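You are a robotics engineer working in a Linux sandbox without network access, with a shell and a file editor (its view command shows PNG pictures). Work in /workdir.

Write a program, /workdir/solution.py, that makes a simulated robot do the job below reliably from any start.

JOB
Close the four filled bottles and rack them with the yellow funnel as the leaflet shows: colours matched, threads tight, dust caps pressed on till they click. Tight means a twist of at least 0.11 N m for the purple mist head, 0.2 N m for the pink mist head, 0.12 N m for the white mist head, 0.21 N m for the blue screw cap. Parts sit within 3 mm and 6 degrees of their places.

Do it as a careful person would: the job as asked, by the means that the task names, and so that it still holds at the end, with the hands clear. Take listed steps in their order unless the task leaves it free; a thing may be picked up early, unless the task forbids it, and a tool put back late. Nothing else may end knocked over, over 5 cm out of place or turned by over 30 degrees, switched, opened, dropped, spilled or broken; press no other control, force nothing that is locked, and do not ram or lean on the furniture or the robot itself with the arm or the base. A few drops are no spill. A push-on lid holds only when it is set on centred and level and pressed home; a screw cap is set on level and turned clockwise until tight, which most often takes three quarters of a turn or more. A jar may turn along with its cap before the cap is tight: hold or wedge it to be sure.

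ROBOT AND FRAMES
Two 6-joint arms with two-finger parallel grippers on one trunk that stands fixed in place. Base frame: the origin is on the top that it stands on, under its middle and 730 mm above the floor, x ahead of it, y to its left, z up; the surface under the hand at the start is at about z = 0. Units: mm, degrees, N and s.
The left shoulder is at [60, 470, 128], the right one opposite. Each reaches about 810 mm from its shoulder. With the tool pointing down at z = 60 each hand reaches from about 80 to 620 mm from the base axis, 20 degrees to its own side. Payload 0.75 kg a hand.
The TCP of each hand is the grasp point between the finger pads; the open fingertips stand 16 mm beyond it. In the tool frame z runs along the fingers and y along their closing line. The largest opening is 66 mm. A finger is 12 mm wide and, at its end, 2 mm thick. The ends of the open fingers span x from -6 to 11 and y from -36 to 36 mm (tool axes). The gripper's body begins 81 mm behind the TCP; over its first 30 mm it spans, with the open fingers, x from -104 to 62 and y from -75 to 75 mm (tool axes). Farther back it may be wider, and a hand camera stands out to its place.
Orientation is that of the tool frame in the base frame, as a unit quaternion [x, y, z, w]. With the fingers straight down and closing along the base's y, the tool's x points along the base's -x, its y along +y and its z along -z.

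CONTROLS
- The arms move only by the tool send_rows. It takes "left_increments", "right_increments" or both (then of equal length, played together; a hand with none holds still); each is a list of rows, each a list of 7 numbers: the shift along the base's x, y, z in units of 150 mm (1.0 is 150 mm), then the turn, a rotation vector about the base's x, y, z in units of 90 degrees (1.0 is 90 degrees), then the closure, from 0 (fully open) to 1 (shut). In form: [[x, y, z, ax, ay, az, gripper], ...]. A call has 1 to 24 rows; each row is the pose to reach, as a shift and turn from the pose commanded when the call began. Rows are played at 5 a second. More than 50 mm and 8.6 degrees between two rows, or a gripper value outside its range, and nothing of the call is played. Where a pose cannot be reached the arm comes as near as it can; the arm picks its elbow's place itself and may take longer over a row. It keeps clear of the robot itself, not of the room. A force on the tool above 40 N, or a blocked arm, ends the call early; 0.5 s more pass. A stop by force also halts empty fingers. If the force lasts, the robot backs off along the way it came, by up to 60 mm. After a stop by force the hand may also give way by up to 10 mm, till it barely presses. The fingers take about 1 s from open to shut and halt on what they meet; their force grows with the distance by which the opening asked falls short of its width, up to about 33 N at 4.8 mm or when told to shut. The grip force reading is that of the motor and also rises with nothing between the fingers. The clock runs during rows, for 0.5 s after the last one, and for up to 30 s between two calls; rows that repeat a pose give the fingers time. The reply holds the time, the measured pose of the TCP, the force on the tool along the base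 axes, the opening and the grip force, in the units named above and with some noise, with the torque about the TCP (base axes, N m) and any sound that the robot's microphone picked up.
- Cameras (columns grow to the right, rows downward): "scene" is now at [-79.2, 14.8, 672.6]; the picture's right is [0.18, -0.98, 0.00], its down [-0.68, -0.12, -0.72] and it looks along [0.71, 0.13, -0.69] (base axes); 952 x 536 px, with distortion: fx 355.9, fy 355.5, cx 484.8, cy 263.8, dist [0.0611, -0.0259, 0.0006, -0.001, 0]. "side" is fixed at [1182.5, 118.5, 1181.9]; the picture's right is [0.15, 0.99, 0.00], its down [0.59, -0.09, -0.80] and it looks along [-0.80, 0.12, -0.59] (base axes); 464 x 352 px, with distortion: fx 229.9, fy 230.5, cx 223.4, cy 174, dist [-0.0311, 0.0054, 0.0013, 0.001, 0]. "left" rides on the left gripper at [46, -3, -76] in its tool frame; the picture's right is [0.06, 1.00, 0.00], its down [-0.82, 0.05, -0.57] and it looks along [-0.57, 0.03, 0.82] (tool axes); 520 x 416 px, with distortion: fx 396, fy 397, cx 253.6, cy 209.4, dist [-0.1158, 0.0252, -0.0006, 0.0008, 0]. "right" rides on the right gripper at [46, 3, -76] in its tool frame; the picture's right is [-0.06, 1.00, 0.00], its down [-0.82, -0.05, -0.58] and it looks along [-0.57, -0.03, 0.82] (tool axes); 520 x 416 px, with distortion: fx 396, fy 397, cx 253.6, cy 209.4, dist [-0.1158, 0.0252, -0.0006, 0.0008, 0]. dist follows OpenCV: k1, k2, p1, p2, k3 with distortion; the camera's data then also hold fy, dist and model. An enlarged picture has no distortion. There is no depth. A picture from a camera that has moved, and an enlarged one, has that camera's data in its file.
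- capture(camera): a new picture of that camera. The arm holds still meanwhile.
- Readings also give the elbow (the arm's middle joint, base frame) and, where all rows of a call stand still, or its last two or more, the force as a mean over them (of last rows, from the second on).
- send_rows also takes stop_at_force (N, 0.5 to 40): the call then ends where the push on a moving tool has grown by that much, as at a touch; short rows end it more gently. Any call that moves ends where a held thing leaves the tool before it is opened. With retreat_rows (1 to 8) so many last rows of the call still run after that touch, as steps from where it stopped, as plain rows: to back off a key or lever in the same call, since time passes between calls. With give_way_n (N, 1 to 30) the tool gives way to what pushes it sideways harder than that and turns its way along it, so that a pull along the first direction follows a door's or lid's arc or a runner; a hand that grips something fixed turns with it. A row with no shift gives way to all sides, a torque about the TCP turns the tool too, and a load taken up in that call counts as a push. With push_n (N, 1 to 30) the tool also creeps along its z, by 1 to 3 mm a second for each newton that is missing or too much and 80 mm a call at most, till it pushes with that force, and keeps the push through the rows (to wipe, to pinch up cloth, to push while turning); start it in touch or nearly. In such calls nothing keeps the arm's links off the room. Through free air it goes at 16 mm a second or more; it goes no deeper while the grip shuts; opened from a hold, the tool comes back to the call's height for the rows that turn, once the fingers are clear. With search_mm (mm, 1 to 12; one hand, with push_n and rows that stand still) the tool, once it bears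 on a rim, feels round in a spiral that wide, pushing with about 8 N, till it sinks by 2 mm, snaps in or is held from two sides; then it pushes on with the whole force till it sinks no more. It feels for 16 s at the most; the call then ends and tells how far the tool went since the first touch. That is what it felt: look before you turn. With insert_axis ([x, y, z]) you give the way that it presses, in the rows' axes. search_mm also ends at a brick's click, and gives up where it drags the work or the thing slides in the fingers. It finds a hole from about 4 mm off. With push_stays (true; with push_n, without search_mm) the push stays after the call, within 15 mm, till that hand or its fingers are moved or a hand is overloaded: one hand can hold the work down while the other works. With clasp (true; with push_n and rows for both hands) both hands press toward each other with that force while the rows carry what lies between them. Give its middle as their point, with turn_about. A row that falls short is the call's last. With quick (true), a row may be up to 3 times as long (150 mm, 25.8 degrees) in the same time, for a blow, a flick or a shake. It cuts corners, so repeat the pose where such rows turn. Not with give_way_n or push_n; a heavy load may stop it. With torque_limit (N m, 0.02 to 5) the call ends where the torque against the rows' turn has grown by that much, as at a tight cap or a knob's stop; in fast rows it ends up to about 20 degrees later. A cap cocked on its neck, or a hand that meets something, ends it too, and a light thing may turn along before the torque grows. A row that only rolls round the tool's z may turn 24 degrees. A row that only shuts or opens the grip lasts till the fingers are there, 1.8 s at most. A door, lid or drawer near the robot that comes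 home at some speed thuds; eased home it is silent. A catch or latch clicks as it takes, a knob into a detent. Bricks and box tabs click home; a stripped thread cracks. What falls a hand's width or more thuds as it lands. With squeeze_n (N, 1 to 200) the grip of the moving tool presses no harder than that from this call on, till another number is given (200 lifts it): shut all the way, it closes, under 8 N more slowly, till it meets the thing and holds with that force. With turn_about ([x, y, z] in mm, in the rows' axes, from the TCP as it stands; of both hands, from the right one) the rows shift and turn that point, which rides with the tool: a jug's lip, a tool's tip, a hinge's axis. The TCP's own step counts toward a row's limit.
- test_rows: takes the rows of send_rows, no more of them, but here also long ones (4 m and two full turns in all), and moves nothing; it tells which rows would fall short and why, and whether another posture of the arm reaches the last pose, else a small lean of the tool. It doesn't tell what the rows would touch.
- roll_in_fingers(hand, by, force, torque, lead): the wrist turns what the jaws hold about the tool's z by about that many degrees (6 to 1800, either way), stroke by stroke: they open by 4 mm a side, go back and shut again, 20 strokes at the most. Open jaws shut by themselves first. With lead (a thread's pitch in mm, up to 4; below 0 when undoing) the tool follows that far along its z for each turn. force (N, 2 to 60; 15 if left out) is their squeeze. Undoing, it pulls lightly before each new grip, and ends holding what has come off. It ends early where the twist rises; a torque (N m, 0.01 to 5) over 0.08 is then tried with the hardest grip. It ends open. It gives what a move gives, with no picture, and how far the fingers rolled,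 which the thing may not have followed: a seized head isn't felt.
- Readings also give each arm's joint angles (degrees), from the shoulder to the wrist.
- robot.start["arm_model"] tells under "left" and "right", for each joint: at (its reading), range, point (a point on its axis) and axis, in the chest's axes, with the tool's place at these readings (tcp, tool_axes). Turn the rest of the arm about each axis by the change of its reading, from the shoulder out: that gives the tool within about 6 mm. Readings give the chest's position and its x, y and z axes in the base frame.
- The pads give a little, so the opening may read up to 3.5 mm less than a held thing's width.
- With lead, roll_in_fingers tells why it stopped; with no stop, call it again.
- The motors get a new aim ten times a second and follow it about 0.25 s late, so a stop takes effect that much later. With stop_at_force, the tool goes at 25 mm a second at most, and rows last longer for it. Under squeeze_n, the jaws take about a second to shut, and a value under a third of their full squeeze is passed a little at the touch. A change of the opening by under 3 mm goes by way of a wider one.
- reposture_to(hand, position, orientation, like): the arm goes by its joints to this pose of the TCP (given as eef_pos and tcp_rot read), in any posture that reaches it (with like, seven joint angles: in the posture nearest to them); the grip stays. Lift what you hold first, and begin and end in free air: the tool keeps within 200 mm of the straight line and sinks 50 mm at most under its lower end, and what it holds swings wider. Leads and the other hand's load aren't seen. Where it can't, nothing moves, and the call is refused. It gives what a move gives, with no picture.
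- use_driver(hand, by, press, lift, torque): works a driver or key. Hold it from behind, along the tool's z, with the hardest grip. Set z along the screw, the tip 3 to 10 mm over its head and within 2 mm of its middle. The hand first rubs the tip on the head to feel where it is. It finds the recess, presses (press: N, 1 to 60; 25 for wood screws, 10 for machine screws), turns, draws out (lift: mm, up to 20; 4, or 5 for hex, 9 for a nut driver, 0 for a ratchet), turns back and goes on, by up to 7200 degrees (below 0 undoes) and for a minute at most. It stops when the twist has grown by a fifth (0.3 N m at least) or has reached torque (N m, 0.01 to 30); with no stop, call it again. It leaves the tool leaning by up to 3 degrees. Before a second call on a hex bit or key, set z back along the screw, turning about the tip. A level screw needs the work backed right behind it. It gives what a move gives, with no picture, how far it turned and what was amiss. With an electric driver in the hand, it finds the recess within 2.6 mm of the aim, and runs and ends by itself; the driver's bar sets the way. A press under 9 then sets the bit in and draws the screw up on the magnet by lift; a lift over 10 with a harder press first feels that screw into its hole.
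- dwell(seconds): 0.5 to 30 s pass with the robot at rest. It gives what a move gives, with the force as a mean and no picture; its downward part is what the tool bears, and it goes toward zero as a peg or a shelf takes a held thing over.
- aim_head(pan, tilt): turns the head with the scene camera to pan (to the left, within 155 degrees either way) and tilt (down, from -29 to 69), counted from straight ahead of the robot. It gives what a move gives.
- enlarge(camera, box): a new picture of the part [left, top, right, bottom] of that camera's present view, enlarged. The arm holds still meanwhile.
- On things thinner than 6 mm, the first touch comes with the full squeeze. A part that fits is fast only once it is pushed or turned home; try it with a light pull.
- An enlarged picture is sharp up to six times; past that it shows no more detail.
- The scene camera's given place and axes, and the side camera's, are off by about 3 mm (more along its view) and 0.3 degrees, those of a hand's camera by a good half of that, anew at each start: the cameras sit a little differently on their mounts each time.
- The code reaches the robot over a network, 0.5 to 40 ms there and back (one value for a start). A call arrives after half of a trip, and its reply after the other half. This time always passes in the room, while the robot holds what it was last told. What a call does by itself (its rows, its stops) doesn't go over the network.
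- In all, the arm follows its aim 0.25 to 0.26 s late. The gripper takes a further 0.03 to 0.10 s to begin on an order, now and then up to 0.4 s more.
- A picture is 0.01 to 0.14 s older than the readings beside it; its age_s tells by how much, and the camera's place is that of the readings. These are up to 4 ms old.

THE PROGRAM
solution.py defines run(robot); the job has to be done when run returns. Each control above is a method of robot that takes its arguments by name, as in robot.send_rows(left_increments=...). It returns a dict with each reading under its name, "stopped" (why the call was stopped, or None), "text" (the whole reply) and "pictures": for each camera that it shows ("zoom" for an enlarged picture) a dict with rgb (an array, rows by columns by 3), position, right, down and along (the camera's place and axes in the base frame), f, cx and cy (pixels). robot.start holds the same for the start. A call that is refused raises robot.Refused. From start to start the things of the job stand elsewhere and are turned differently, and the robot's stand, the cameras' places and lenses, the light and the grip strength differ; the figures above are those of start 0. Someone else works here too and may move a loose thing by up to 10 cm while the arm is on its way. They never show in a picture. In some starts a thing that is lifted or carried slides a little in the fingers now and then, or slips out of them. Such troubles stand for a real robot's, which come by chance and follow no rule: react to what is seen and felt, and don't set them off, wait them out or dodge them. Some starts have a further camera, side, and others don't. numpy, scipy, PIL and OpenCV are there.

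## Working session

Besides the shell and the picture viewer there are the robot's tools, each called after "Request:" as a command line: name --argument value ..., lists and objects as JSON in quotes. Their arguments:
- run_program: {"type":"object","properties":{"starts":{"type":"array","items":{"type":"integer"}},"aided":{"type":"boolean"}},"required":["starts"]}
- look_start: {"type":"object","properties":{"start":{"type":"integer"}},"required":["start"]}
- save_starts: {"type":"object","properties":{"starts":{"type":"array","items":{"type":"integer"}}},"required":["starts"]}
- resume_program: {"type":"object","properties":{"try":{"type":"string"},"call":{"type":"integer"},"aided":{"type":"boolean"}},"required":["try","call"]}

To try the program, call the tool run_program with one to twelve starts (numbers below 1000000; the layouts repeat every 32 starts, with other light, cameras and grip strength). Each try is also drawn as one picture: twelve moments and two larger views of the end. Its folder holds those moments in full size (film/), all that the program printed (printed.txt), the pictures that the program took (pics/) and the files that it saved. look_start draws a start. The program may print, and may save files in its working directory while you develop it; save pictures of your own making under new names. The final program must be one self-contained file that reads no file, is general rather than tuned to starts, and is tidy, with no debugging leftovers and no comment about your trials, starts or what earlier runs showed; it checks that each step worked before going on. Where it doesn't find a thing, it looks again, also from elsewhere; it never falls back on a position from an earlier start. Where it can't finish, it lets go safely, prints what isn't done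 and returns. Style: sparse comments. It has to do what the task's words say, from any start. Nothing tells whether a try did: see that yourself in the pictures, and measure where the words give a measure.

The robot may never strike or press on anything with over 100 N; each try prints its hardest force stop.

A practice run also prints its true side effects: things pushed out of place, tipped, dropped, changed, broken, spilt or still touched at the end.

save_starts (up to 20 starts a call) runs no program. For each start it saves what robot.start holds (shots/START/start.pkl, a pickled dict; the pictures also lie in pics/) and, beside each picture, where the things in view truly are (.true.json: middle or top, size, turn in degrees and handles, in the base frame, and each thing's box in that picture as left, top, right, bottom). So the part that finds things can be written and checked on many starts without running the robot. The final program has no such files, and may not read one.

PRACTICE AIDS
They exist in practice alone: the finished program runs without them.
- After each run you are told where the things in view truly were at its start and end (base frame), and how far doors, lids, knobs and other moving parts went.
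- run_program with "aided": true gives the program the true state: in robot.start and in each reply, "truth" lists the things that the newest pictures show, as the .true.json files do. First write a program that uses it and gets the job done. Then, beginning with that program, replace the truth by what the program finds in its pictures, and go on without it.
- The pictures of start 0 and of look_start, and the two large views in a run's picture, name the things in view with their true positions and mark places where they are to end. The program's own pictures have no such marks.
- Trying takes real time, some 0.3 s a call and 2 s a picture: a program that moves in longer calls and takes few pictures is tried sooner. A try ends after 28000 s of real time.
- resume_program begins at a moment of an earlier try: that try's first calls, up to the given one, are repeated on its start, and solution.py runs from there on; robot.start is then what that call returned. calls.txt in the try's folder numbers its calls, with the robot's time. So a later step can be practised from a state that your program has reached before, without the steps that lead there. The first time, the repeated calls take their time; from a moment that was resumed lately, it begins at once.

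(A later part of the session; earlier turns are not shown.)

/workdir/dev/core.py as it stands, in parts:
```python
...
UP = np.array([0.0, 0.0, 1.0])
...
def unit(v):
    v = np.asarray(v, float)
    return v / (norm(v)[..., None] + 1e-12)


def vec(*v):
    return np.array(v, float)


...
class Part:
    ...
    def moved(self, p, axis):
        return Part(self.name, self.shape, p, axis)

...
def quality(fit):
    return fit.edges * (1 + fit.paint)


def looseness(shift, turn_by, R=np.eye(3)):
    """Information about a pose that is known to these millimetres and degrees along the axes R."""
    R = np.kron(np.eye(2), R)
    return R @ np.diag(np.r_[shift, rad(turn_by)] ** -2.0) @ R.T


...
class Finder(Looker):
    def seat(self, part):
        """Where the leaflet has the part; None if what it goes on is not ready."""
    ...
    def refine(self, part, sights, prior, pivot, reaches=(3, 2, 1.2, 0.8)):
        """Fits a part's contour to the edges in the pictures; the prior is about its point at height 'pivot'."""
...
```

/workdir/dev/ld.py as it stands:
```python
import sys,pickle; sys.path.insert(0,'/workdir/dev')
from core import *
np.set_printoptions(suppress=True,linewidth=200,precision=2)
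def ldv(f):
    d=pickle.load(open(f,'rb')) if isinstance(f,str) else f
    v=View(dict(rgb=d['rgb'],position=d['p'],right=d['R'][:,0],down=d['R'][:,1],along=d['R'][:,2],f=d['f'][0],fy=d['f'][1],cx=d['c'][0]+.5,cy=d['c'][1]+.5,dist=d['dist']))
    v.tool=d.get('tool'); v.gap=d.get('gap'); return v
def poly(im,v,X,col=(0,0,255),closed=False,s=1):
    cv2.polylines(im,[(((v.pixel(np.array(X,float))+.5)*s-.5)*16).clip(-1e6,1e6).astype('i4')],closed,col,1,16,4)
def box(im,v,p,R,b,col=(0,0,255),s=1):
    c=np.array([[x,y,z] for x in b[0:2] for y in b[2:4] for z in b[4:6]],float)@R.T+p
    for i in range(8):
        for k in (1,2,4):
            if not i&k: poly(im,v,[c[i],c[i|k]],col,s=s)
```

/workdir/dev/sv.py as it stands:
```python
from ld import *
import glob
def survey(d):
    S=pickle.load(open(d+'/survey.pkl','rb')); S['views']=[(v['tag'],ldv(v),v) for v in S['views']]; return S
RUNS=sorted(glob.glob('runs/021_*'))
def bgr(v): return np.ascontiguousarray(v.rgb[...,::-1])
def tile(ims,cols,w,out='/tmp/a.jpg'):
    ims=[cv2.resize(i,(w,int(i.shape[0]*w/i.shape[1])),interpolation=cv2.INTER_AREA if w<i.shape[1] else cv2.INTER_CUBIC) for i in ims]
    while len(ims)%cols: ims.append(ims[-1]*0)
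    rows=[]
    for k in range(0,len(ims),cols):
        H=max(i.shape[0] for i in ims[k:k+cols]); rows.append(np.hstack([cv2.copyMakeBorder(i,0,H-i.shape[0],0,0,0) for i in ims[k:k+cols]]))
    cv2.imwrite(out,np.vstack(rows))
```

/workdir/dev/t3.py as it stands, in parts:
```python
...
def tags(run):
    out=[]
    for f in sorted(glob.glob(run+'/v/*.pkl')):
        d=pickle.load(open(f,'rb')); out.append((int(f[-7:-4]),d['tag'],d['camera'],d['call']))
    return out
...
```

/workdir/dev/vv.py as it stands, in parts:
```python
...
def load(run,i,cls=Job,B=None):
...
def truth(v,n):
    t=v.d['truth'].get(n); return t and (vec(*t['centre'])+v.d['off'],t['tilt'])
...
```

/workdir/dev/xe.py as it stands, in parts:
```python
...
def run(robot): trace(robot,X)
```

```bash
cd /workdir; for s in 297 291 288 294; do echo == $s; grep -E "TRIAL|wiggle|after|EXC|RECOVER|stroke|DONE" runs/034_start$s/out.txt | sed -E 's/ y-?[0-9]+//g; s/TRIAL //' | cut -c1-250; done
```

```text
== 297
47|96 DONE purple-banded bottle [-0 -1 0] t0
79|145 pur d 3.0 False left 7.2 F[-2 2 4] pressed to 6.7 | held v25 [-0.9 4.3 7.5] [1 0 1] t3 [2 2 12] t4 | lifted v26 F[0 -3 0] [-0 0 0] t0
95|164 pur d -3.0 False left 7.6 F[0 2 2] pressed to 6.7 | held v28 [-0.9 -0.2 6.5] [1 -1 1] t2 [2 -2 12] t4 | lifted v29 F[-0 2 -1] [-0 0 0] t0
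110|181 pur d 4.0 False left 8.3 F[-1 -1 3] pressed to 7.1 | held v31 [0.5 4.0 8.0] [1 0 1] t2 [2 2 12] t4 | lifted v32 F[1 -1 -2] [-0 0 0] t0
117|188 pur d -4.0 False left 24.2 F[1 -0 -1] pressed to 20.1 | held v34 [-0.6 -1.5 -0.9] [-1 -1 1] t1 [-6 -2 22] t7 | lifted v35 F[-1 1 -1] [-1 -1 1] t1
124|194 pur d 2.2 False left 20.2 F[-0 -0 -2] pressed to 16.7 | held v37 [-3.4 -3.1 5.8] [-0 0 0] t0 [-2 -1 20] t1 | lifted v38 F[1 -1 0] [-0 0 0] t0
131|200 pur d -2.2 False left 19.1 F[0 -1 -0] pressed to 16.1 | held v40 [-4.4 -3.6 6.2] [-0 0 0] t0 [-1 -2 20] t1 | lifted v41 F[1 -4 -0] [-0 0 0] t0
138|207 pur d 5.0 False left 17.7 F[0 -1 -4] pressed to 13.6 | held v43 [-2.6 -2.3 6.4] [-0 0 0] t0 [-2 -2 17] t1 | lifted v44 F[-0 -0 -1] [-0 0 0] t0
145|213 pur d -5.0 False left 20.6 F[-0 3 -1] pressed to 18.0 | held v46 [-3.5 -3.0 6.7] [-0 0 0] t0 [-1 -1 21] t0 | lifted v47 F[-1 0 -0] [-0 0 0] t0
152|219 pur d 3.0 False left 19.6 F[1 -2 -1] pressed to 17.1 | held v49 [-3.8 -4.7 6.6] [-0 0 0] t0 [-1 -3 20] t1 | lifted v50 F[0 2 1] [-0 0 0] t0
159|225 pur d -3.0 False left 18.0 F[0 3 1] pressed to 15.1 | held v52 [-5.0 -3.7 5.5] [-0 0 0] t0 [-2 -2 19] t1 | lifted v53 F[-1 2 -2] [-0 0 0] t0
166|232 pur d 4.0 False left 19.6 F[0 3 -3] pressed to 17.3 | held v55 [-3.7 -4.1 7.2] [-0 0 0] t0 [-1 -3 21] t1 | lifted v56 F[-0 2 1] [-0 0 0] t0
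173|238 pur d -4.0 False left 18.1 F[0 1 -0] pressed to 15.7 | held v58 [-4.3 -3.4 5.7] [-0 0 0] t0 [-1 -2 19] t1 | lifted v59 F[0 1 -2] [-0 0 0] t0
180|245 pur d 2.2 False left 21.1 F[0 1 -0] pressed to 19.5 | held v61 [-1.6 -2.0 -0.9] [-0 0 0] t0 [-0 -2 23] t1 | lifted v62 F[2 -1 -1] [-0 0 0] t0
187|251 pur d -2.2 False left 18.5 F[0 -3 -2] pressed to 15.4 | held v64 [-4.4 -4.4 5.7] [-0 0 0] t0 [-1 -3 19] t1 | lifted v65 F[1 2 -1] [-0 0 0] t0
194|258 pur d 5.0 False left 18.3 F[0 -3 -1] pressed to 14.6 | held v67 [-1.7 1.9 6.8] [-0 0 0] t0 [-2 -3 19] t1 | lifted v68 F[1 -2 0] [-0 0 0] t0
203|267 pur d 3.0 False left 27.4 F[2 -2 -1] pressed to 23.9 | held v71 [-1.7 -2.7 5.3] [-3 -1 1] t5 [-4 -5 27] t9 | lifted v72 F[-0 -0 -0] [-2 -1 1] t3
216|283 pur d -3.0 False left 8.2 F[-1 -1 4] pressed to 7.9 | held v74 [2.2 -3.0 7.9] [2 -1 1] t4 [2 -4 12] t3 | lifted v75 F[0 1 -1] [-1 0 0] t0
232|302 pur d 4.0 False left 7.9 F[1 1 4] pressed to 7.5 | held v77 [-4.4 1.8 -0.1] [2 0 1] t4 [3 3 12] t5 | lifted v78 F[1 -3 0] [-0 0 0] t0
239|309 pur d -4.0 False left 23.0 F[1 -0 -0] pressed to 19.6 | held v80 [-2.6 -2.2 -0.8] [-1 -1 0] t1 [-4 -4 21] t8 | lifted v81 F[0 -4 -1] [-1 -1 1] t2
246|316 pur d 2.2 False left 17.7 F[-1 3 -3] pressed to 13.9 | held v83 [5.8 3.8 5.6] [-0 0 0] t0 [-2 1 17] t1 | lifted v84 F[-1 4 -1] [-0 0 0] t0
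253|323 pur d -2.2 False left 18.7 F[1 0 -3] pressed to 15.7 | held v86 [-4.3 -3.5 5.0] [-0 0 0] t0 [-0 -2 18] t1 | lifted v87 F[-1 2 -0] [-0 0 0] t0
260|330 pur d 5.0 False left 16.5 F[0 1 -3] pressed to 13.6 | held v89 [0.7 -2.0 6.3] [-0 0 0] t0 [-1 -3 17] t1 | lifted v90 F[0 -2 1] [-0 0 0] t0
267|336 pur d -5.0 False left 17.3 F[1 -1 -0] pressed to 14.9 | held v92 [-4.2 -3.6 5.2] [-0 0 0] t0 [-1 -2 19] t0 | lifted v93 F[0 -1 1] [-0 0 0] t0
274|343 pur d 3.0 False left 17.4 F[0 -1 -1] pressed to 15.0 | held v95 [-3.7 2.6 -0.1] [-0 0 0] t0 [-1 -3 19] t1 | lifted v96 F[0 -2 1] [-0 0 0] t0
281|350 pur d -3.0 False left 17.3 F[0 -2 -1] pressed to 15.8 | held v98 [-3.9 -3.8 5.6] [-0 0 0] t0 [-1 -2 19] t1 | lifted v99 F[-1 1 -0] [-0 0 0] t0
288|357 pur d 4.0 False left 18.3 F[1 -2 -2] pressed to 15.8 | held v101 [2.2 -3.9 0.0] [-0 0 0] t0 [-0 -4 19] t1 | lifted v102 F[0 -1 1] [-0 0 0] t0
295|364 pur d -4.0 False left 17.7 F[-1 -1 -2] pressed to 14.6 | held v104 [-1.9 -3.4 6.5] [-0 0 0] t0 [-2 -3 18] t1 | lifted v105 F[0 -1 -1] [-0 0 0] t0
302|370 pur d 2.2 False left 19.2 F[0 -4 -0] pressed to 16.1 | held v107 [1.3 -3.3 6.2] [-0 0 0] t0 [-2 -3 19] t1 | lifted v108 F[0 1 1] [-0 0 0] t0
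309|377 pur d -2.2 False left 18.0 F[1 -1 -2] pressed to 15.3 | held v110 [3.0 -4.2 -0.5] [-0 0 0] t0 [1 -4 18] t1 | lifted v111 F[0 1 0] [-0 0 0] t0
316|384 pur d 5.0 False left 18.1 F[-1 1 -1] pressed to 16.3 | held v113 [-4.1 -3.3 5.6] [-0 0 0] t0 [-2 -1 20] t1 | lifted v114 F[0 -2 0] [-0 0 0] t0
334|405 pur d 3.0 False left 25.5 F[-1 3 -0] pressed to 22.5 | held v117 [-3.4 2.1 -0.5] [-0 0 0] t0 [-3 -0 26] t2 | lifted v118 F[1 -1 -0] [-0 0 0] t0
341|412 pur d -3.0 False left 18.9 F[0 1 -2] pressed to 16.7 | held v120 [3.1 2.3 0.8] [-0 0 0] t0 [-2 -3 21] t2 | lifted v121 F[-0 2 -1] [-0 0 0] t0
348|419 pur d 4.0 False left 17.9 F[0 -2 -2] pressed to 14.4 | held v123 [-3.2 -2.7 0.3] [-0 0 0] t0 [-0 -6 18] t2 | lifted v124 F[2 -2 0] [-0 0 0] t0
355|425 pur d -4.0 False left 19.5 F[-0 -1 -2] pressed to 15.3 | held v126 [-3.3 -2.6 5.1] [-0 0 0] t0 [-2 -2 20] t1 | lifted v127 F[-1 2 0] [-0 0 0] t0
362|432 pur d 2.2 False left 19.0 F[1 1 -1] pressed to 16.1 | held v129 [-3.1 -3.4 6.0] [-0 0 0] t0 [-1 -3 20] t1 | lifted v130 F[-0 4 -1] [-0 0 0] t0
369|438 pur d -2.2 False left 19.8 F[2 -1 -0] pressed to 17.4 | held v132 [-3.2 -3.5 6.7] [-0 0 0] t0 [-0 -3 21] t1 | lifted v133 F[-1 3 -1] [-0 0 0] t0
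376|445 pur d 5.0 False left 22.4 F[1 1 -1] pressed to 18.3 | held v135 [-3.3 -2.9 -0.9] [-0 0 0] t0 [-1 -4 22] t1 | lifted v136 F[0 -2 -1] [-0 0 0] t0
383|452 pur d -5.0 False left 18.3 F[-0 -0 -2] pressed to 13.6 | held v138 [-3.5 -3.8 1.5] [-0 0 0] t0 [-2 -3 17] t1 | lifted v139 F[-0 4 -2] [-0 0 0] t0
390|459 pur d 3.0 False left 21.9 F[0 -2 -2] pressed to 18.8 | held v141 [2.7 3.2 6.4] [-0 0 0] t0 [-3 -4 22] t1 | lifted v142 F[1 -2 -1] [-0 0 0] t0
397|465 pur d -3.0 False left 20.1 F[1 -4 -2] pressed to 16.5 | held v144 [3.3 2.5 0.1] [-0 0 0] t0 [-0 -4 19] t1 | lifted v145 F[-0 -0 2] [-0 0 0] t0
404|472 pur d 4.0 False left 16.7 F[0 -1 -2] pressed to 14.3 | held v147 [2.9 -2.1 1.9] [-0 0 0] t0 [-2 -5 17] t1 | lifted v148 F[-0 2 -1] [-0 0 0] t0
411|479 pur d -4.0 False left 20.8 F[1 2 -2] pressed to 18.7 | held v150 [-3.4 -2.9 -0.5] [-0 0 0] t0 [-0 -3 22] t0 | lifted v151 F[2 -4 -0] [-0 0 0] t0
418|486 pur d 2.2 False left 17.6 F[1 -0 -2] pressed to 14.0 | held v153 [-2.2 -2.1 6.2] [-0 0 0] t0 [-3 -3 18] t1 | lifted v154 F[-1 1 -1] [-0 0 0] t0
425|493 pur d -2.2 False left 19.2 F[-0 -2 -1] pressed to 16.2 | held v156 [-4.5 -4.6 5.7] [-0 0 0] t0 [-2 -4 19] t1 | lifted v157 F[-1 2 -2] [-0 0 0] t0
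432|500 pur d 5.0 False left 17.8 F[-1 -0 -2] pressed to 13.8 | held v159 [-2.6 -2.5 6.6] [-0 0 0] t0 [-3 -3 18] t1 | lifted v160 F[0 0 0] [-0 0 0] t0
439|507 pur d -5.0 False left 17.5 F[0 -2 -2] pressed to 13.7 | held v162 [-2.0 -2.5 5.4] [-0 0 0] t0 [-3 -4 17] t2 | lifted v163 F[-1 2 0] [-0 0 0] t0
446|514 pur d 3.0 False left 17.6 F[2 -1 -2] pressed to 13.3 | held v165 [0.5 -1.8 6.4] [-0 0 0] t0 [-1 -4 17] t2 | lifted v166 F[0 1 -2] [-0 0 0] t0
453|520 pur d -3.0 False left 19.1 F[-0 -2 -1] pressed to 16.3 | held v168 [-3.8 -4.6 5.6] [-0 0 0] t0 [-2 -3 20] t1 | lifted v169 F[0 -1 0] [-0 0 0] t0
454|522 EXC Abort('wall limit') put:1771 hook_on:2316 aim:2231 aim:1729 look:2202 look:1051 call:2184
== 291
52|110 DONE purple-banded bottle [-0 1 0] t0
85|156 pur d 3.0 False left 8.6 F[-2 -4 2] pressed to 8.3 | held v25 [-0.3 2.4 4.7] [2 -1 1] t3 [3 2 13] t6 | lifted v26 F[0 -3 -1] [-0 0 0] t0
98|171 pur d -3.0 False left 8.4 F[-1 -1 1] pressed to 8.1 | held v28 [2.2 -3.1 5.2] [1 -1 1] t3 [5 -3 14] t5 | lifted v29 F[1 4 1] [-0 0 1] t1
110|186 pur d 4.0 False left 8.8 F[-2 -2 4] pressed to 8.4 | held v31 [0.4 2.1 -0.1] [1 1 1] t2 [6 6 17] t5 | lifted v32 F[-0 -2 -1] [2 3 2] t6
124|203 pur d -4.0 False left 8.5 F[-3 -5 -1] pressed to 7.8 | held v34 [4.4 -4.3 6.3] [-0 0 0] t0 [5 -2 16] t5 | lifted v35 F[2 8 3] [1 1 1] t2
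141|224 pur d 2.2 False left 8.8 F[-1 1 3] pressed to 8.5 | held v37 [3.7 1.2 8.0] [2 0 1] t4 [7 3 14] t5 | lifted v38 F[2 7 2] [2 1 1] t3
156|242 pur d -2.2 False left 8.2 F[-1 2 4] pressed to 7.9 | held v40 [5.1 -4.8 4.9] [2 -2 1] t5 [4 -4 12] t5 | lifted v41 F[-2 -3 -2] [1 -1 1] t2
169|258 pur d 5.0 False left 8.6 F[-1 5 8] pressed to 8.7 | held v43 [3.8 3.2 6.4] [3 0 1] t4 [6 4 13] t5 | lifted v44 F[2 6 2] [1 1 1] t2
182|275 pur d -5.0 False left 8.4 F[-0 3 4] pressed to 7.8 | held v46 [3.9 -5.6 5.5] [2 0 1] t4 [4 -4 14] t5 | lifted v47 F[2 -0 -0] [-0 0 0] t0
209|315   stroke 329  [-0 1 0] t0 [-0 1 3] t0
219|332   stroke 557 TIGHT [-0 0 0] t0 [-0 -0 1] t0
223|335 DONE purple mist head [-0 0 0] t0
259|387 DONE refill bottle [-1 0 0] t0
296|443 blu d 3.0 True left 1.6 F[2 -3 1]  | held v70 [0.3 -0.4 1.6] [0 0 0] t1 [2 -1 6] t1 | loose v71 [-0.3 -0.2 -1.2] [-1 0 0] t0 [0 -0 3] t0 | lifted v72 F[3 -6 2] [-1 -1 15] t0
298|445   wiggle [4 0 15] t3 [8 -0 17] t3 [-2 3 -2]
301|448   wiggle [-4 0 11] t2 [-6 -1 14] t2 [2 -3 -2]
304|451   wiggle [0 6 9] t5 [3 12 11] t5 [2 -5 -2]
307|454   wiggle [-3 -5 8] t5 [-4 -10 10] t5 [-5 8 -5]
309|455   after [-2 1 6] t0 [-1 -0 9] t0
309|455 EXC Abort('stuck') work:2322 persist:2110 install:2257 install:1929 bring:1913 put:1771 hook_on:2315
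== 288
47|90 DONE purple-banded bottle [-0 0 0] t0
56|106 RECOVER the fingers did not close on the purple mist head
92|160 pur d 3.0 False left 7.4 F[-1 -3 2] pressed to 7.1 | held v28 [5.4 -2.2 5.3] [2 -1 1] t4 [6 0 14] t5 | lifted v29 F[0 0 -0] [1 0 1] t2
108|180 pur d -3.0 False left 7.4 F[-1 1 1] pressed to 7.1 | held v31 [-0.5 -3.6 5.3] [2 -1 1] t3 [5 -4 13] t5 | lifted v32 F[0 -1 -1] [-0 0 0] t0
120|195 pur d 4.0 False left 8.1 F[-1 -2 1] pressed to 7.6 | held v34 [2.4 1.7 6.6] [1 1 1] t2 [6 6 15] t5 | lifted v35 F[2 3 0] [2 2 1] t5
137|215 pur d -4.0 False left 8.4 F[-1 -0 2] pressed to 7.8 | held v37 [2.5 -5.0 5.8] [-1 0 0] t0 [4 -2 14] t5 | lifted v38 F[2 7 2] [-0 0 0] t1
153|235 pur d 2.2 False left 8.4 F[0 1 2] pressed to 8.0 | held v40 [1.9 0.0 6.3] [2 0 1] t3 [8 2 13] t5 | lifted v41 F[-1 -3 -2] [1 0 1] t1
172|258 pur d -2.2 False left 8.4 F[0 2 2] pressed to 7.8 | held v43 [3.5 -1.5 7.4] [1 0 0] t0 [7 1 17] t5 | lifted v44 F[-0 -0 0] [2 1 1] t3
186|275 pur d 5.0 False left 8.7 F[-1 2 3] pressed to 8.5 | held v46 [-0.5 2.5 6.1] [2 0 1] t3 [6 6 13] t5 | lifted v47 F[-1 -2 -2] [1 1 1] t3
213|314   stroke 329  [1 0 0] t0 [1 0 2] t0
225|333   stroke 547 TIGHT [1 0 0] t0 [1 0 0] t0
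229|336 DONE purple mist head [0 0 0] t0
253|376 DONE refill bottle [0 -1 0] t0
291|436 blu d 3.0 True left 1.1 F[-2 -3 -2]  | held v68 [0.1 1.3 1.1] [0 1 0] t1 [1 2 6] t1 | loose v69 [0.0 -0.2 -0.7] [0 0 0] t0 [1 0 3] t0 | lifted v70 F[-4 -9 -6] [0 1 15] t0
293|438   wiggle [4 2 13] t2 [7 3 16] t2 [-1 4 1]
296|441   wiggle [-3 1 14] t1 [-3 1 17] t1 [5 6 2]
299|444   wiggle [0 8 12] t7 [1 15 14] t6 [2 2 2]
302|447   wiggle [-1 -3 10] t3 [-0 -7 13] t3 [3 9 1]
304|449   after [-1 2 11] t1 [-0 4 13] t1
304|449 EXC Abort('stuck') work:2322 persist:2110 install:2257 install:1929 bring:1913 put:1771 hook_on:2315
== 294
53|95 DONE purple-banded bottle [0 -1 0] t0
82|136 pur d 3.0 False left 8.3 F[-2 -4 3] pressed to 7.6 | held v25 [0.1 2.4 6.3] [2 -1 1] t3 [4 1 13] t3 | lifted v26 F[1 3 -1] [0 -0 0] t1
96|152 pur d -3.0 False left 8.3 F[-2 -1 6] pressed to 7.9 | held v28 [5.6 -3.4 2.4] [2 -1 1] t3 [2 -4 14] t4 | lifted v29 F[1 2 2] [0 -0 0] t0
111|170 pur d 4.0 False left 9.0 F[-1 -2 3] pressed to 8.4 | held v31 [5.4 1.7 7.4] [2 -1 1] t4 [6 1 13] t4 | lifted v32 F[1 2 0] [1 -0 1] t1
128|190 pur d -4.0 False left 8.5 F[-1 1 5] pressed to 8.4 | held v34 [2.8 -5.3 5.1] [2 -1 1] t4 [3 -5 13] t4 | lifted v35 F[-0 -2 -1] [-1 -0 0] t0
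140|204 pur d 2.2 False left 6.8 F[1 2 0] pressed to 4.3 | held v37 [3.5 -1.2 5.1] [2 -1 1] t3 [5 -3 9] t4 | lifted v38 F[-1 0 -1] [0 -0 0] t0
154|221 pur d -2.2 False left 7.9 F[-2 -2 2] pressed to 7.5 | held v40 [5.1 -2.5 4.9] [2 -1 1] t4 [4 -2 12] t5 | lifted v41 F[-1 -1 -1] [0 -0 0] t1
173|243 pur d 5.0 False left 9.0 F[-1 -0 6] pressed to 8.7 | held v43 [5.1 1.9 6.5] [2 -0 1] t4 [5 4 13] t3 | lifted v44 F[1 1 1] [0 1 1] t2
186|259 pur d -5.0 False left 8.9 F[-2 -0 4] pressed to 8.6 | held v46 [0.4 -1.9 5.6] [1 -2 1] t3 [2 -5 13] t4 | lifted v47 F[-0 2 0] [-1 -0 0] t0
209|292   stroke 329  [0 -1 0] t0 [0 -1 1] t0
220|309   stroke 540 TIGHT [0 1 1] t1 [0 1 0] t1
224|312 DONE purple mist head [0 -0 0] t0
301|417 RECOVER the refill bottle does not go onto its seat
330|457 RECOVER the refill bottle has shifted
360|506 DONE refill bottle [-1 -0 0] t0
397|558 blu d 3.0 True left -0.3 F[-0 0 -1]  | held v89 [-0.2 1.5 -0.7] [1 1 0] t1 [2 3 5] t1 | loose v90 [0.9 -1.2 -1.7] [0 -0 0] t0 [0 -0 4] t0 | lifted v91 F[2 4 1] [0 -0 13] t1
399|559   wiggle [5 -0 13] t4 [10 -1 17] t4 [-1 -1 -2]
402|562   wiggle [-5 -0 14] t4 [-10 -0 17] t4 [3 5 -0]
405|565   wiggle [0 5 11] t4 [-2 9 15] t4 [-2 -7 -4]
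408|568   wiggle [0 -0 0] t0 [-2 -14 19] t1 [-1 -0 -1]
410|570   after [0 -0 0] t0 [-1 -1 18] t1
425|588 blu d -3.0 True left -0.1 F[-1 -2 -1]  | held v98 [0.6 -1.5 -0.7] [0 -1 0] t1 [-1 -4 5] t1 | loose v99 [1.1 -1.1 -1.4] [0 -0 0] t0 [-0 -1 4] t0 | lifted v100 F[1 -1 -2] [0 -0 12] t0
427|589   wiggle [5 -0 12] t5 [11 -2 15] t5 [-1 -2 -3]
430|592   wiggle [-5 -0 15] t4 [-10 -1 19] t4 [3 5 1]
433|595   wiggle [0 4 10] t3 [-1 7 14] t3 [-2 -8 -4]
436|598   wiggle [0 -0 0] t0 [-1 -15 21] t2 [1 3 0]
438|599   after [0 -0 0] t0 [-2 -2 18] t2
453|618 blu d 4.0 False left 8.9 F[-2 -2 3] pressed to 8.4 | held v107 [-2.7 3.8 8.0] [2 -0 0] t1 [-1 4 13] t7 | lifted v108 F[1 -0 1] [0 -0 0] t0
466|635 blu d -4.0 False left 9.4 F[-0 5 8] pressed to 9.4 | held v110 [-5.7 -1.7 4.4] [4 -2 1] t3 [1 -3 14] t7 | lifted v111 F[-0 -1 0] [0 -0 0] t0
478|650 EXC Abort('wall limit') install:1929 bring:1913 put:1771 hook_on:2307 fingers:904 send:816 call:2184
```

```bash
cd /workdir && cat > /tmp/ed1.py <<'E'
import sys; sys.path.insert(0,'/workdir/dev')
from ed import *
E
cat dev/ed.py; cat > /tmp/t5.py <<'E'
import sys; sys.path.insert(0,'/workdir/dev')
from vv import *
from t3 import tags
from multiprocessing import Pool
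def raised(s,part,view,most):
    home, host = s.home(part), s.seat(part).host
    sights = [(view, [thing for thing in things if thing is not host]) for view, things in s.sights(part, [view], 10)]
    shifts = itertools.product((-2, 2), (-2, 2), np.arange(0, most + 1, 4.5))
    fits = [s.refine(part.moved(home + shift, UP), sights, looseness((4, 4, 4), (1, 1, 1)), part.shape.middle, (2.5, 1.5, 1, 0.7)) for shift in shifts]
    f=max(fits, key=quality)
    return f.part.p[2] - home[2],quality(f)
def one(run):
    o=[]
    for i,t,c,_ in [t for t in tags(run) if t[1].startswith('lifted')][:22]:
        B,v=load(run,i); H=B.seat(B.parts[t[7:]]).host; z,q=raised(B,H,v,14); tr=truth(v,H.name)
        o.append('%s:%d %s est %.1f q %.2f true %.0f t%d'%(run[-3:],i,t[7:10],z,q,tr[0][2]-B.home(H)[2]-H.shape.height/2,tr[1]))
    return o
if __name__=='__main__':
    for o in Pool(2).map(one,sorted(glob.glob('runs/034_*')),1): print(' | '.join(o))
E
time ./py /tmp/t5.py; sed -n 8,34p runs/034_start297/out.txt | cut -c1-170
```

```text
def sub(p,*pairs):
    p='/workdir/'+p; s=open(p).read()
    for a,b in pairs:
        assert s.count(a)==1,(p,a,s.count(a))
        s=s.replace(a,b)
    open(p,'w').write(s)
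def between(p,a,b,new):
    p='/workdir/'+p; s=open(p).read(); assert s.count(a)==1,(p,a,s.count(a)); i=s.index(a); j=s.index(b,i+1) if b else len(s)
    open(p,'w').write(s[:i]+new+s[j:])
288:29 pur est -0.6 q 0.81 true 1 t2 | 288:32 pur est -1.0 q 1.09 true 0 t0 | 288:35 pur est -1.3 q 0.61 true 1 t5 | 288:38 pur est -0.2 q 0.91 true 0 t1 | 288:41 pur est 3.5 q 0.89 true 1 t1 | 288:44 pur est 4.6 q 0.80 true 1 t3 | 288:47 pur est -0.6 q 0.93 true 1 t3 | 288:70 blu est 9.6 q 0.88 true 15 t0 | 288:71 blu est 13.9 q 0.78 true 13 t2 | 288:72 blu est 14.2 q 0.66 true 14 t1 | 288:73 blu est 14.8 q 0.44 true 12 t7 | 288:74 blu est 0.8 q 0.76 true 10 t3 | 288:75 blu est 13.4 q 0.90 true 11 t1
291:26 pur est 0.5 q 0.87 true 0 t0 | 291:29 pur est 1.0 q 0.95 true 1 t1 | 291:32 pur est 3.8 q 0.69 true 2 t6 | 291:35 pur est 0.6 q 0.86 true 1 t2 | 291:38 pur est -0.1 q 0.95 true 1 t3 | 291:41 pur est 6.7 q 0.88 true 1 t2 | 291:44 pur est 0.4 q 0.93 true 1 t2 | 291:47 pur est 1.2 q 0.96 true 0 t0 | 291:72 blu est 14.9 q 0.94 true 15 t0 | 291:73 blu est 4.4 q 0.82 true 15 t3 | 291:74 blu est 10.0 q 0.76 true 11 t2 | 291:75 blu est 8.8 q 1.14 true 9 t5 | 291:76 blu est 4.0 q 0.52 true 8 t5 | 291:77 blu est 9.0 q 1.09 true 6 t0
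294:26 pur est 0.7 q 0.95 true 0 t1 | 294:29 pur est 0.7 q 0.95 true 0 t0 | 294:32 pur est 1.0 q 0.99 true 1 t1 | 294:35 pur est 2.1 q 0.89 true 0 t0 | 294:38 pur est 0.6 q 0.99 true 0 t0 | 294:41 pur est 1.3 q 0.93 true 0 t1 | 294:44 pur est 0.8 q 0.89 true 1 t2 | 294:47 pur est 1.7 q 0.94 true 0 t0 | 294:91 blu est 0.3 q 1.04 true 13 t1 | 294:92 blu est 9.3 q 0.75 true 13 t4 | 294:93 blu est 9.9 q 0.70 true 14 t4 | 294:94 blu est 3.6 q 0.77 true 11 t4 | 294:95 blu est 13.5 q 0.65 true 0 t0 | 294:96 blu est 0.7 q 0.78 true 0 t0 | 294:100 blu est 0.3 q 0.91 true 12 t0 | 294:101 blu est 9.7 q 0.73 true 12 t5 | 294:102 blu est 13.4 q 0.67 true 15 t4 | 294:103 blu est 0.6 q 0.73 true 10 t3 | 294:104 blu est -1.4 q 0.69 true 0 t0 | 294:105 blu est 3.6 q 0.79 true 0 t0 | 294:108 blu est -0.4 q 0.98 true 0 t0 | 294:111 blu est 4.5 q 0.91 true 0 t0
297:26 pur est 0.4 q 0.95 true 0 t0 | 297:29 pur est 6.3 q 1.08 true 0 t0 | 297:32 pur est 4.3 q 0.96 true 0 t0 | 297:35 pur est 2.9 q 0.96 true 1 t1 | 297:38 pur est 3.6 q 1.03 true 0 t0 | 297:41 pur est 5.6 q 1.10 true 0 t0 | 297:44 pur est 3.8 q 1.05 true 0 t0 | 297:47 pur est -0.5 q 0.98 true 0 t0 | 297:50 pur est 0.3 q 0.97 true 0 t0 | 297:53 pur est 4.0 q 1.07 true 0 t0 | 297:56 pur est 6.5 q 1.06 true 0 t0 | 297:59 pur est 6.8 q 1.04 true 0 t0 | 297:62 pur est 6.6 q 1.02 true 0 t0 | 297:65 pur est 6.7 q 1.06 true 0 t0 | 297:68 pur est 6.0 q 1.09 true 0 t0 | 297:72 pur est -0.3 q 0.74 true 1 t3 | 297:75 pur est 4.2 q 1.12 true 0 t0 | 297:78 pur est 5.1 q 1.07 true 0 t0 | 297:81 pur est 3.6 q 0.92 true 1 t2 | 297:84 pur est 3.6 q 0.94 true 0 t0 | 297:87 pur est 4.0 q 1.03 true 0 t0 | 297:90 pur est 7.3 q 1.05 true 0 t0
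42|91   lower from [0.2 -0.5 28.0] to [0.3 0.6 10.2] F [-0 3 -2]
43|93   lower from [0.3 0.6 10.2] to [0.7 -0.2 1.0] F [2 -8 3]
47|96   fit v18 0.31*0.79 moved [0.6 -0.6 0.1] e[1 0 0] t0/0
47|96 DONE purple-banded bottle [-0 -1 0] t0 y-33
47|96 PICK purple mist head [404 -197 22] [0.0 0.0 1.0] right tilt 70 low 74.5 skew 0 cost 67 w200
53|110   fit v20 0.75*0.95 moved [0.1 0.6 -0.2] e[-0 0 0] t0/0
61|121   shut gap 20.1 F[0 0 0]
63|124   grip v21 0.53*0.98 gap 20.1 dmid [-0.5 -0.7 0.2] daxis 0.1 e[1 1 -1] t0/0
67|128   grip v23 0.54*0.98 gap 20.1 dmid [-0.1 0.2 0.2] daxis 0.1 e[1 1 0] t0/0
67|128   host moved [0.2 -0.3 0.0] e[0 1 -0] t0/0
70|133   grip v24 0.35*0.98 gap 20.1 dmid [-0.1 0.2 0.3] daxis 0.1 e[1 0 -0] t0/0
70|133   host moved [0.1 -0.1 0.0] e[0 1 0] t0/0
79|145 TRIAL pur d 3.0 False left 7.2 F[-2 2 4] pressed to 6.7 | held v25 [-0.9 4.3 7.5] [1 0 1] t3 y-35 [2 2 12] t4 y-70 | lifted v26 F[0 -3 0] [-0 0 0] t0 y-35
81|146   grip v27 0.40*1.00 ALT(0.88) gap 20.1 dmid [-0.1 0.0 0.6] daxis 6.9 e[1 1 0] t7/7
81|146   host moved [-0.3 0.9 0.0] e[0 0 0] t0/0
95|164 TRIAL pur d -3.0 False left 7.6 F[0 2 2] pressed to 6.7 | held v28 [-0.9 -0.2 6.5] [1 -1 1] t2 y-35 [2 -2 12] t4 y-70 | lifted v29 F[-0 2 -1] [-0 0 0] t0 y-35
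97|165   grip v30 0.40*0.98 gap 20.1 dmid [0.3 0.1 -0.3] daxis 0.6 e[1 1 0] t1/2
97|165   host moved [0.2 0.0 0.0] e[0 0 0] t0/0
110|181 TRIAL pur d 4.0 False left 8.3 F[-1 -1 3] pressed to 7.1 | held v31 [0.5 4.0 8.0] [1 0 1] t2 y-34 [2 2 12] t4 y-71 | lifted v32 F[1 -1 -2] [-0 0 0] t0 y-34
112|183   grip v33 0.41*0.91 ALT(0.87) gap 20.1 dmid [0.0 0.0 0.2] daxis 6.8 e[1 0 0] t7/7
112|183   host moved [-0.2 0.0 0.0] e[1 0 0] t0/0
117|188 TRIAL pur d -4.0 False left 24.2 F[1 -0 -1] pressed to 20.1 | held v34 [-0.6 -1.5 -0.9] [-1 -1 1] t1 y-35 [-6 -2 22] t7 y-71 | lifted v35 F[-1 1 -1] [-1 -1 1] t1 
119|190   grip v36 0.40*0.92 gap 20.1 dmid [-0.1 0.0 0.1] daxis 0.1 e[1 0 0] t0/0
119|190   host moved [0.1 -0.2 0.1] e[0 0 0] t0/0
124|194 TRIAL pur d 2.2 False left 20.2 F[-0 -0 -2] pressed to 16.7 | held v37 [-3.4 -3.1 5.8] [-0 0 0] t0 y-35 [-2 -1 20] t1 y-70 | lifted v38 F[1 -1 0] [-0 0 0] t0 y-35
126|196   grip v39 0.43*0.91 gap 20.1 dmid [0.0 0.0 0.1] daxis 0.1 e[1 -0 0] t1/0
126|196   host moved [0.0 0.0 0.0] e[0 0 0] t0/0
real	0m22.382s
user	0m36.427s
sys	0m0.565s
```

```bash
cd /workdir && cat > /tmp/t5.py <<'E'
import sys; sys.path.insert(0,'/workdir/dev')
from vv import *
from t3 import tags
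from multiprocessing import Pool
def one(run):
    o=[]; ims=[]
    for i,t,c,_ in [t for t in tags(run) if t[1].startswith('lifted')][:12 if '297' in run else 22]:
        B,v=load(run,i); H=B.seat(B.parts[t[7:]]).host; tr=truth(v,H.name); home=B.home(H); sights=B.sights(H,[v],10); r=[]
        for z in 0,7,14:
            fits=[B.refine(H.moved(home+UP*z,unit(UP+vec(x,y,0))),sights,looseness((.7,.7,1.),(2,2,1)),15,(2.5,1.5,1,.7)) for x,y in ((0,0),(.05,0),(-.05,0),(0,.05),(0,-.05))]
            r.append(max(map(quality,fits)))
        tz=tr[0][2]-home[2]-H.shape.height/2
        o.append('%d %s %s true %.0f t%d%s'%(i,t[7:10],np.round(r,2),tz,tr[1],' <<<<' if (np.argmax(r)>0)!=(tz>4) else ''))
    return o
if __name__=='__main__':
    for o in Pool(2).map(one,sorted(glob.glob('runs/034_*')),1): print(' | '.join(o))
E
time ./py /tmp/t5.py; ./py dev/vv.py 3 034:294:89,91,96 034:291:25,41,72
```

```text
29 pur [0.92 0.73 0.65] true 1 t2 | 32 pur [1.01 0.75 0.72] true 0 t0 | 35 pur [0.88 0.42 0.49] true 1 t5 | 38 pur [0.95 0.71 0.67] true 0 t1 | 41 pur [0.98 0.81 0.65] true 1 t1 | 44 pur [0.9  0.7  0.57] true 1 t3 | 47 pur [1.03 0.8  0.61] true 1 t3 | 70 blu [0.61 0.63 0.75] true 15 t0 | 71 blu [0.44 0.33 0.81] true 13 t2 | 72 blu [0.56 0.65 0.79] true 14 t1 | 73 blu [0.29 0.46 0.38] true 12 t7 | 74 blu [0.66 0.82 0.9 ] true 10 t3 | 75 blu [0.62 0.74 0.61] true 11 t1
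26 pur [0.94 0.79 0.56] true 0 t0 | 29 pur [0.96 0.77 0.55] true 1 t1 | 32 pur [0.91 0.5  0.5 ] true 2 t6 | 35 pur [0.89 0.81 0.72] true 1 t2 | 38 pur [0.92 0.81 0.64] true 1 t3 | 41 pur [0.94 0.85 0.58] true 1 t2 | 44 pur [0.91 0.71 0.61] true 1 t2 | 47 pur [0.89 0.75 0.59] true 0 t0 | 72 blu [0.72 0.75 0.89] true 15 t0 | 73 blu [0.59 0.82 0.79] true 15 t3 | 74 blu [0.8  0.76 0.99] true 11 t2 | 75 blu [0.78 0.88 0.84] true 9 t5 | 76 blu [0.5  0.59 0.75] true 8 t5 | 77 blu [0.76 1.05 0.91] true 6 t0
26 pur [0.95 0.72 0.49] true 0 t1 | 29 pur [0.93 0.73 0.65] true 0 t0 | 32 pur [1.   0.68 0.57] true 1 t1 | 35 pur [0.86 0.71 0.65] true 0 t0 | 38 pur [0.98 0.74 0.65] true 0 t0 | 41 pur [0.95 0.7  0.63] true 0 t1 | 44 pur [0.95 0.64 0.62] true 1 t2 | 47 pur [0.94 0.73 0.67] true 0 t0 | 91 blu [0.77 0.71 0.65] true 13 t1 <<<< | 92 blu [0.67 0.84 0.69] true 13 t4 | 93 blu [0.73 0.62 0.62] true 14 t4 <<<< | 94 blu [0.69 0.56 0.57] true 11 t4 <<<< | 95 blu [0.57 0.54 0.69] true 0 t0 <<<< | 96 blu [0.72 0.75 0.7 ] true 0 t0 <<<< | 100 blu [0.7  0.75 0.85] true 12 t0 | 101 blu [0.74 0.71 0.65] true 12 t5 <<<< | 102 blu [0.8  0.53 0.57] true 15 t4 <<<< | 103 blu [0.6  0.52 0.6 ] true 10 t3 | 104 blu [0.64 0.62 0.77] true 0 t0 <<<< | 105 blu [0.79 0.66 0.64] true 0 t0 | 108 blu [0.78 0.75 0.81] true 0 t0 <<<< | 111 blu [0.83 1.03 1.04] true 0 t0 <<<<
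26 pur [0.97 0.78 0.69] true 0 t0 | 29 pur [1.07 0.89 0.72] true 0 t0 | 32 pur [0.96 0.65 0.69] true 0 t0 | 35 pur [0.84 0.65 0.65] true 1 t1 | 38 pur [0.92 0.59 0.62] true 0 t0 | 41 pur [0.93 0.85 0.65] true 0 t0 | 44 pur [0.93 0.74 0.74] true 0 t0 | 47 pur [0.96 0.7  0.74] true 0 t0 | 50 pur [0.94 0.68 0.55] true 0 t0 | 53 pur [0.95 0.79 0.7 ] true 0 t0 | 56 pur [1.   0.77 0.74] true 0 t0 | 59 pur [0.98 0.75 0.69] true 0 t0
real	0m20.599s
user	0m33.744s
sys	0m0.669s
```

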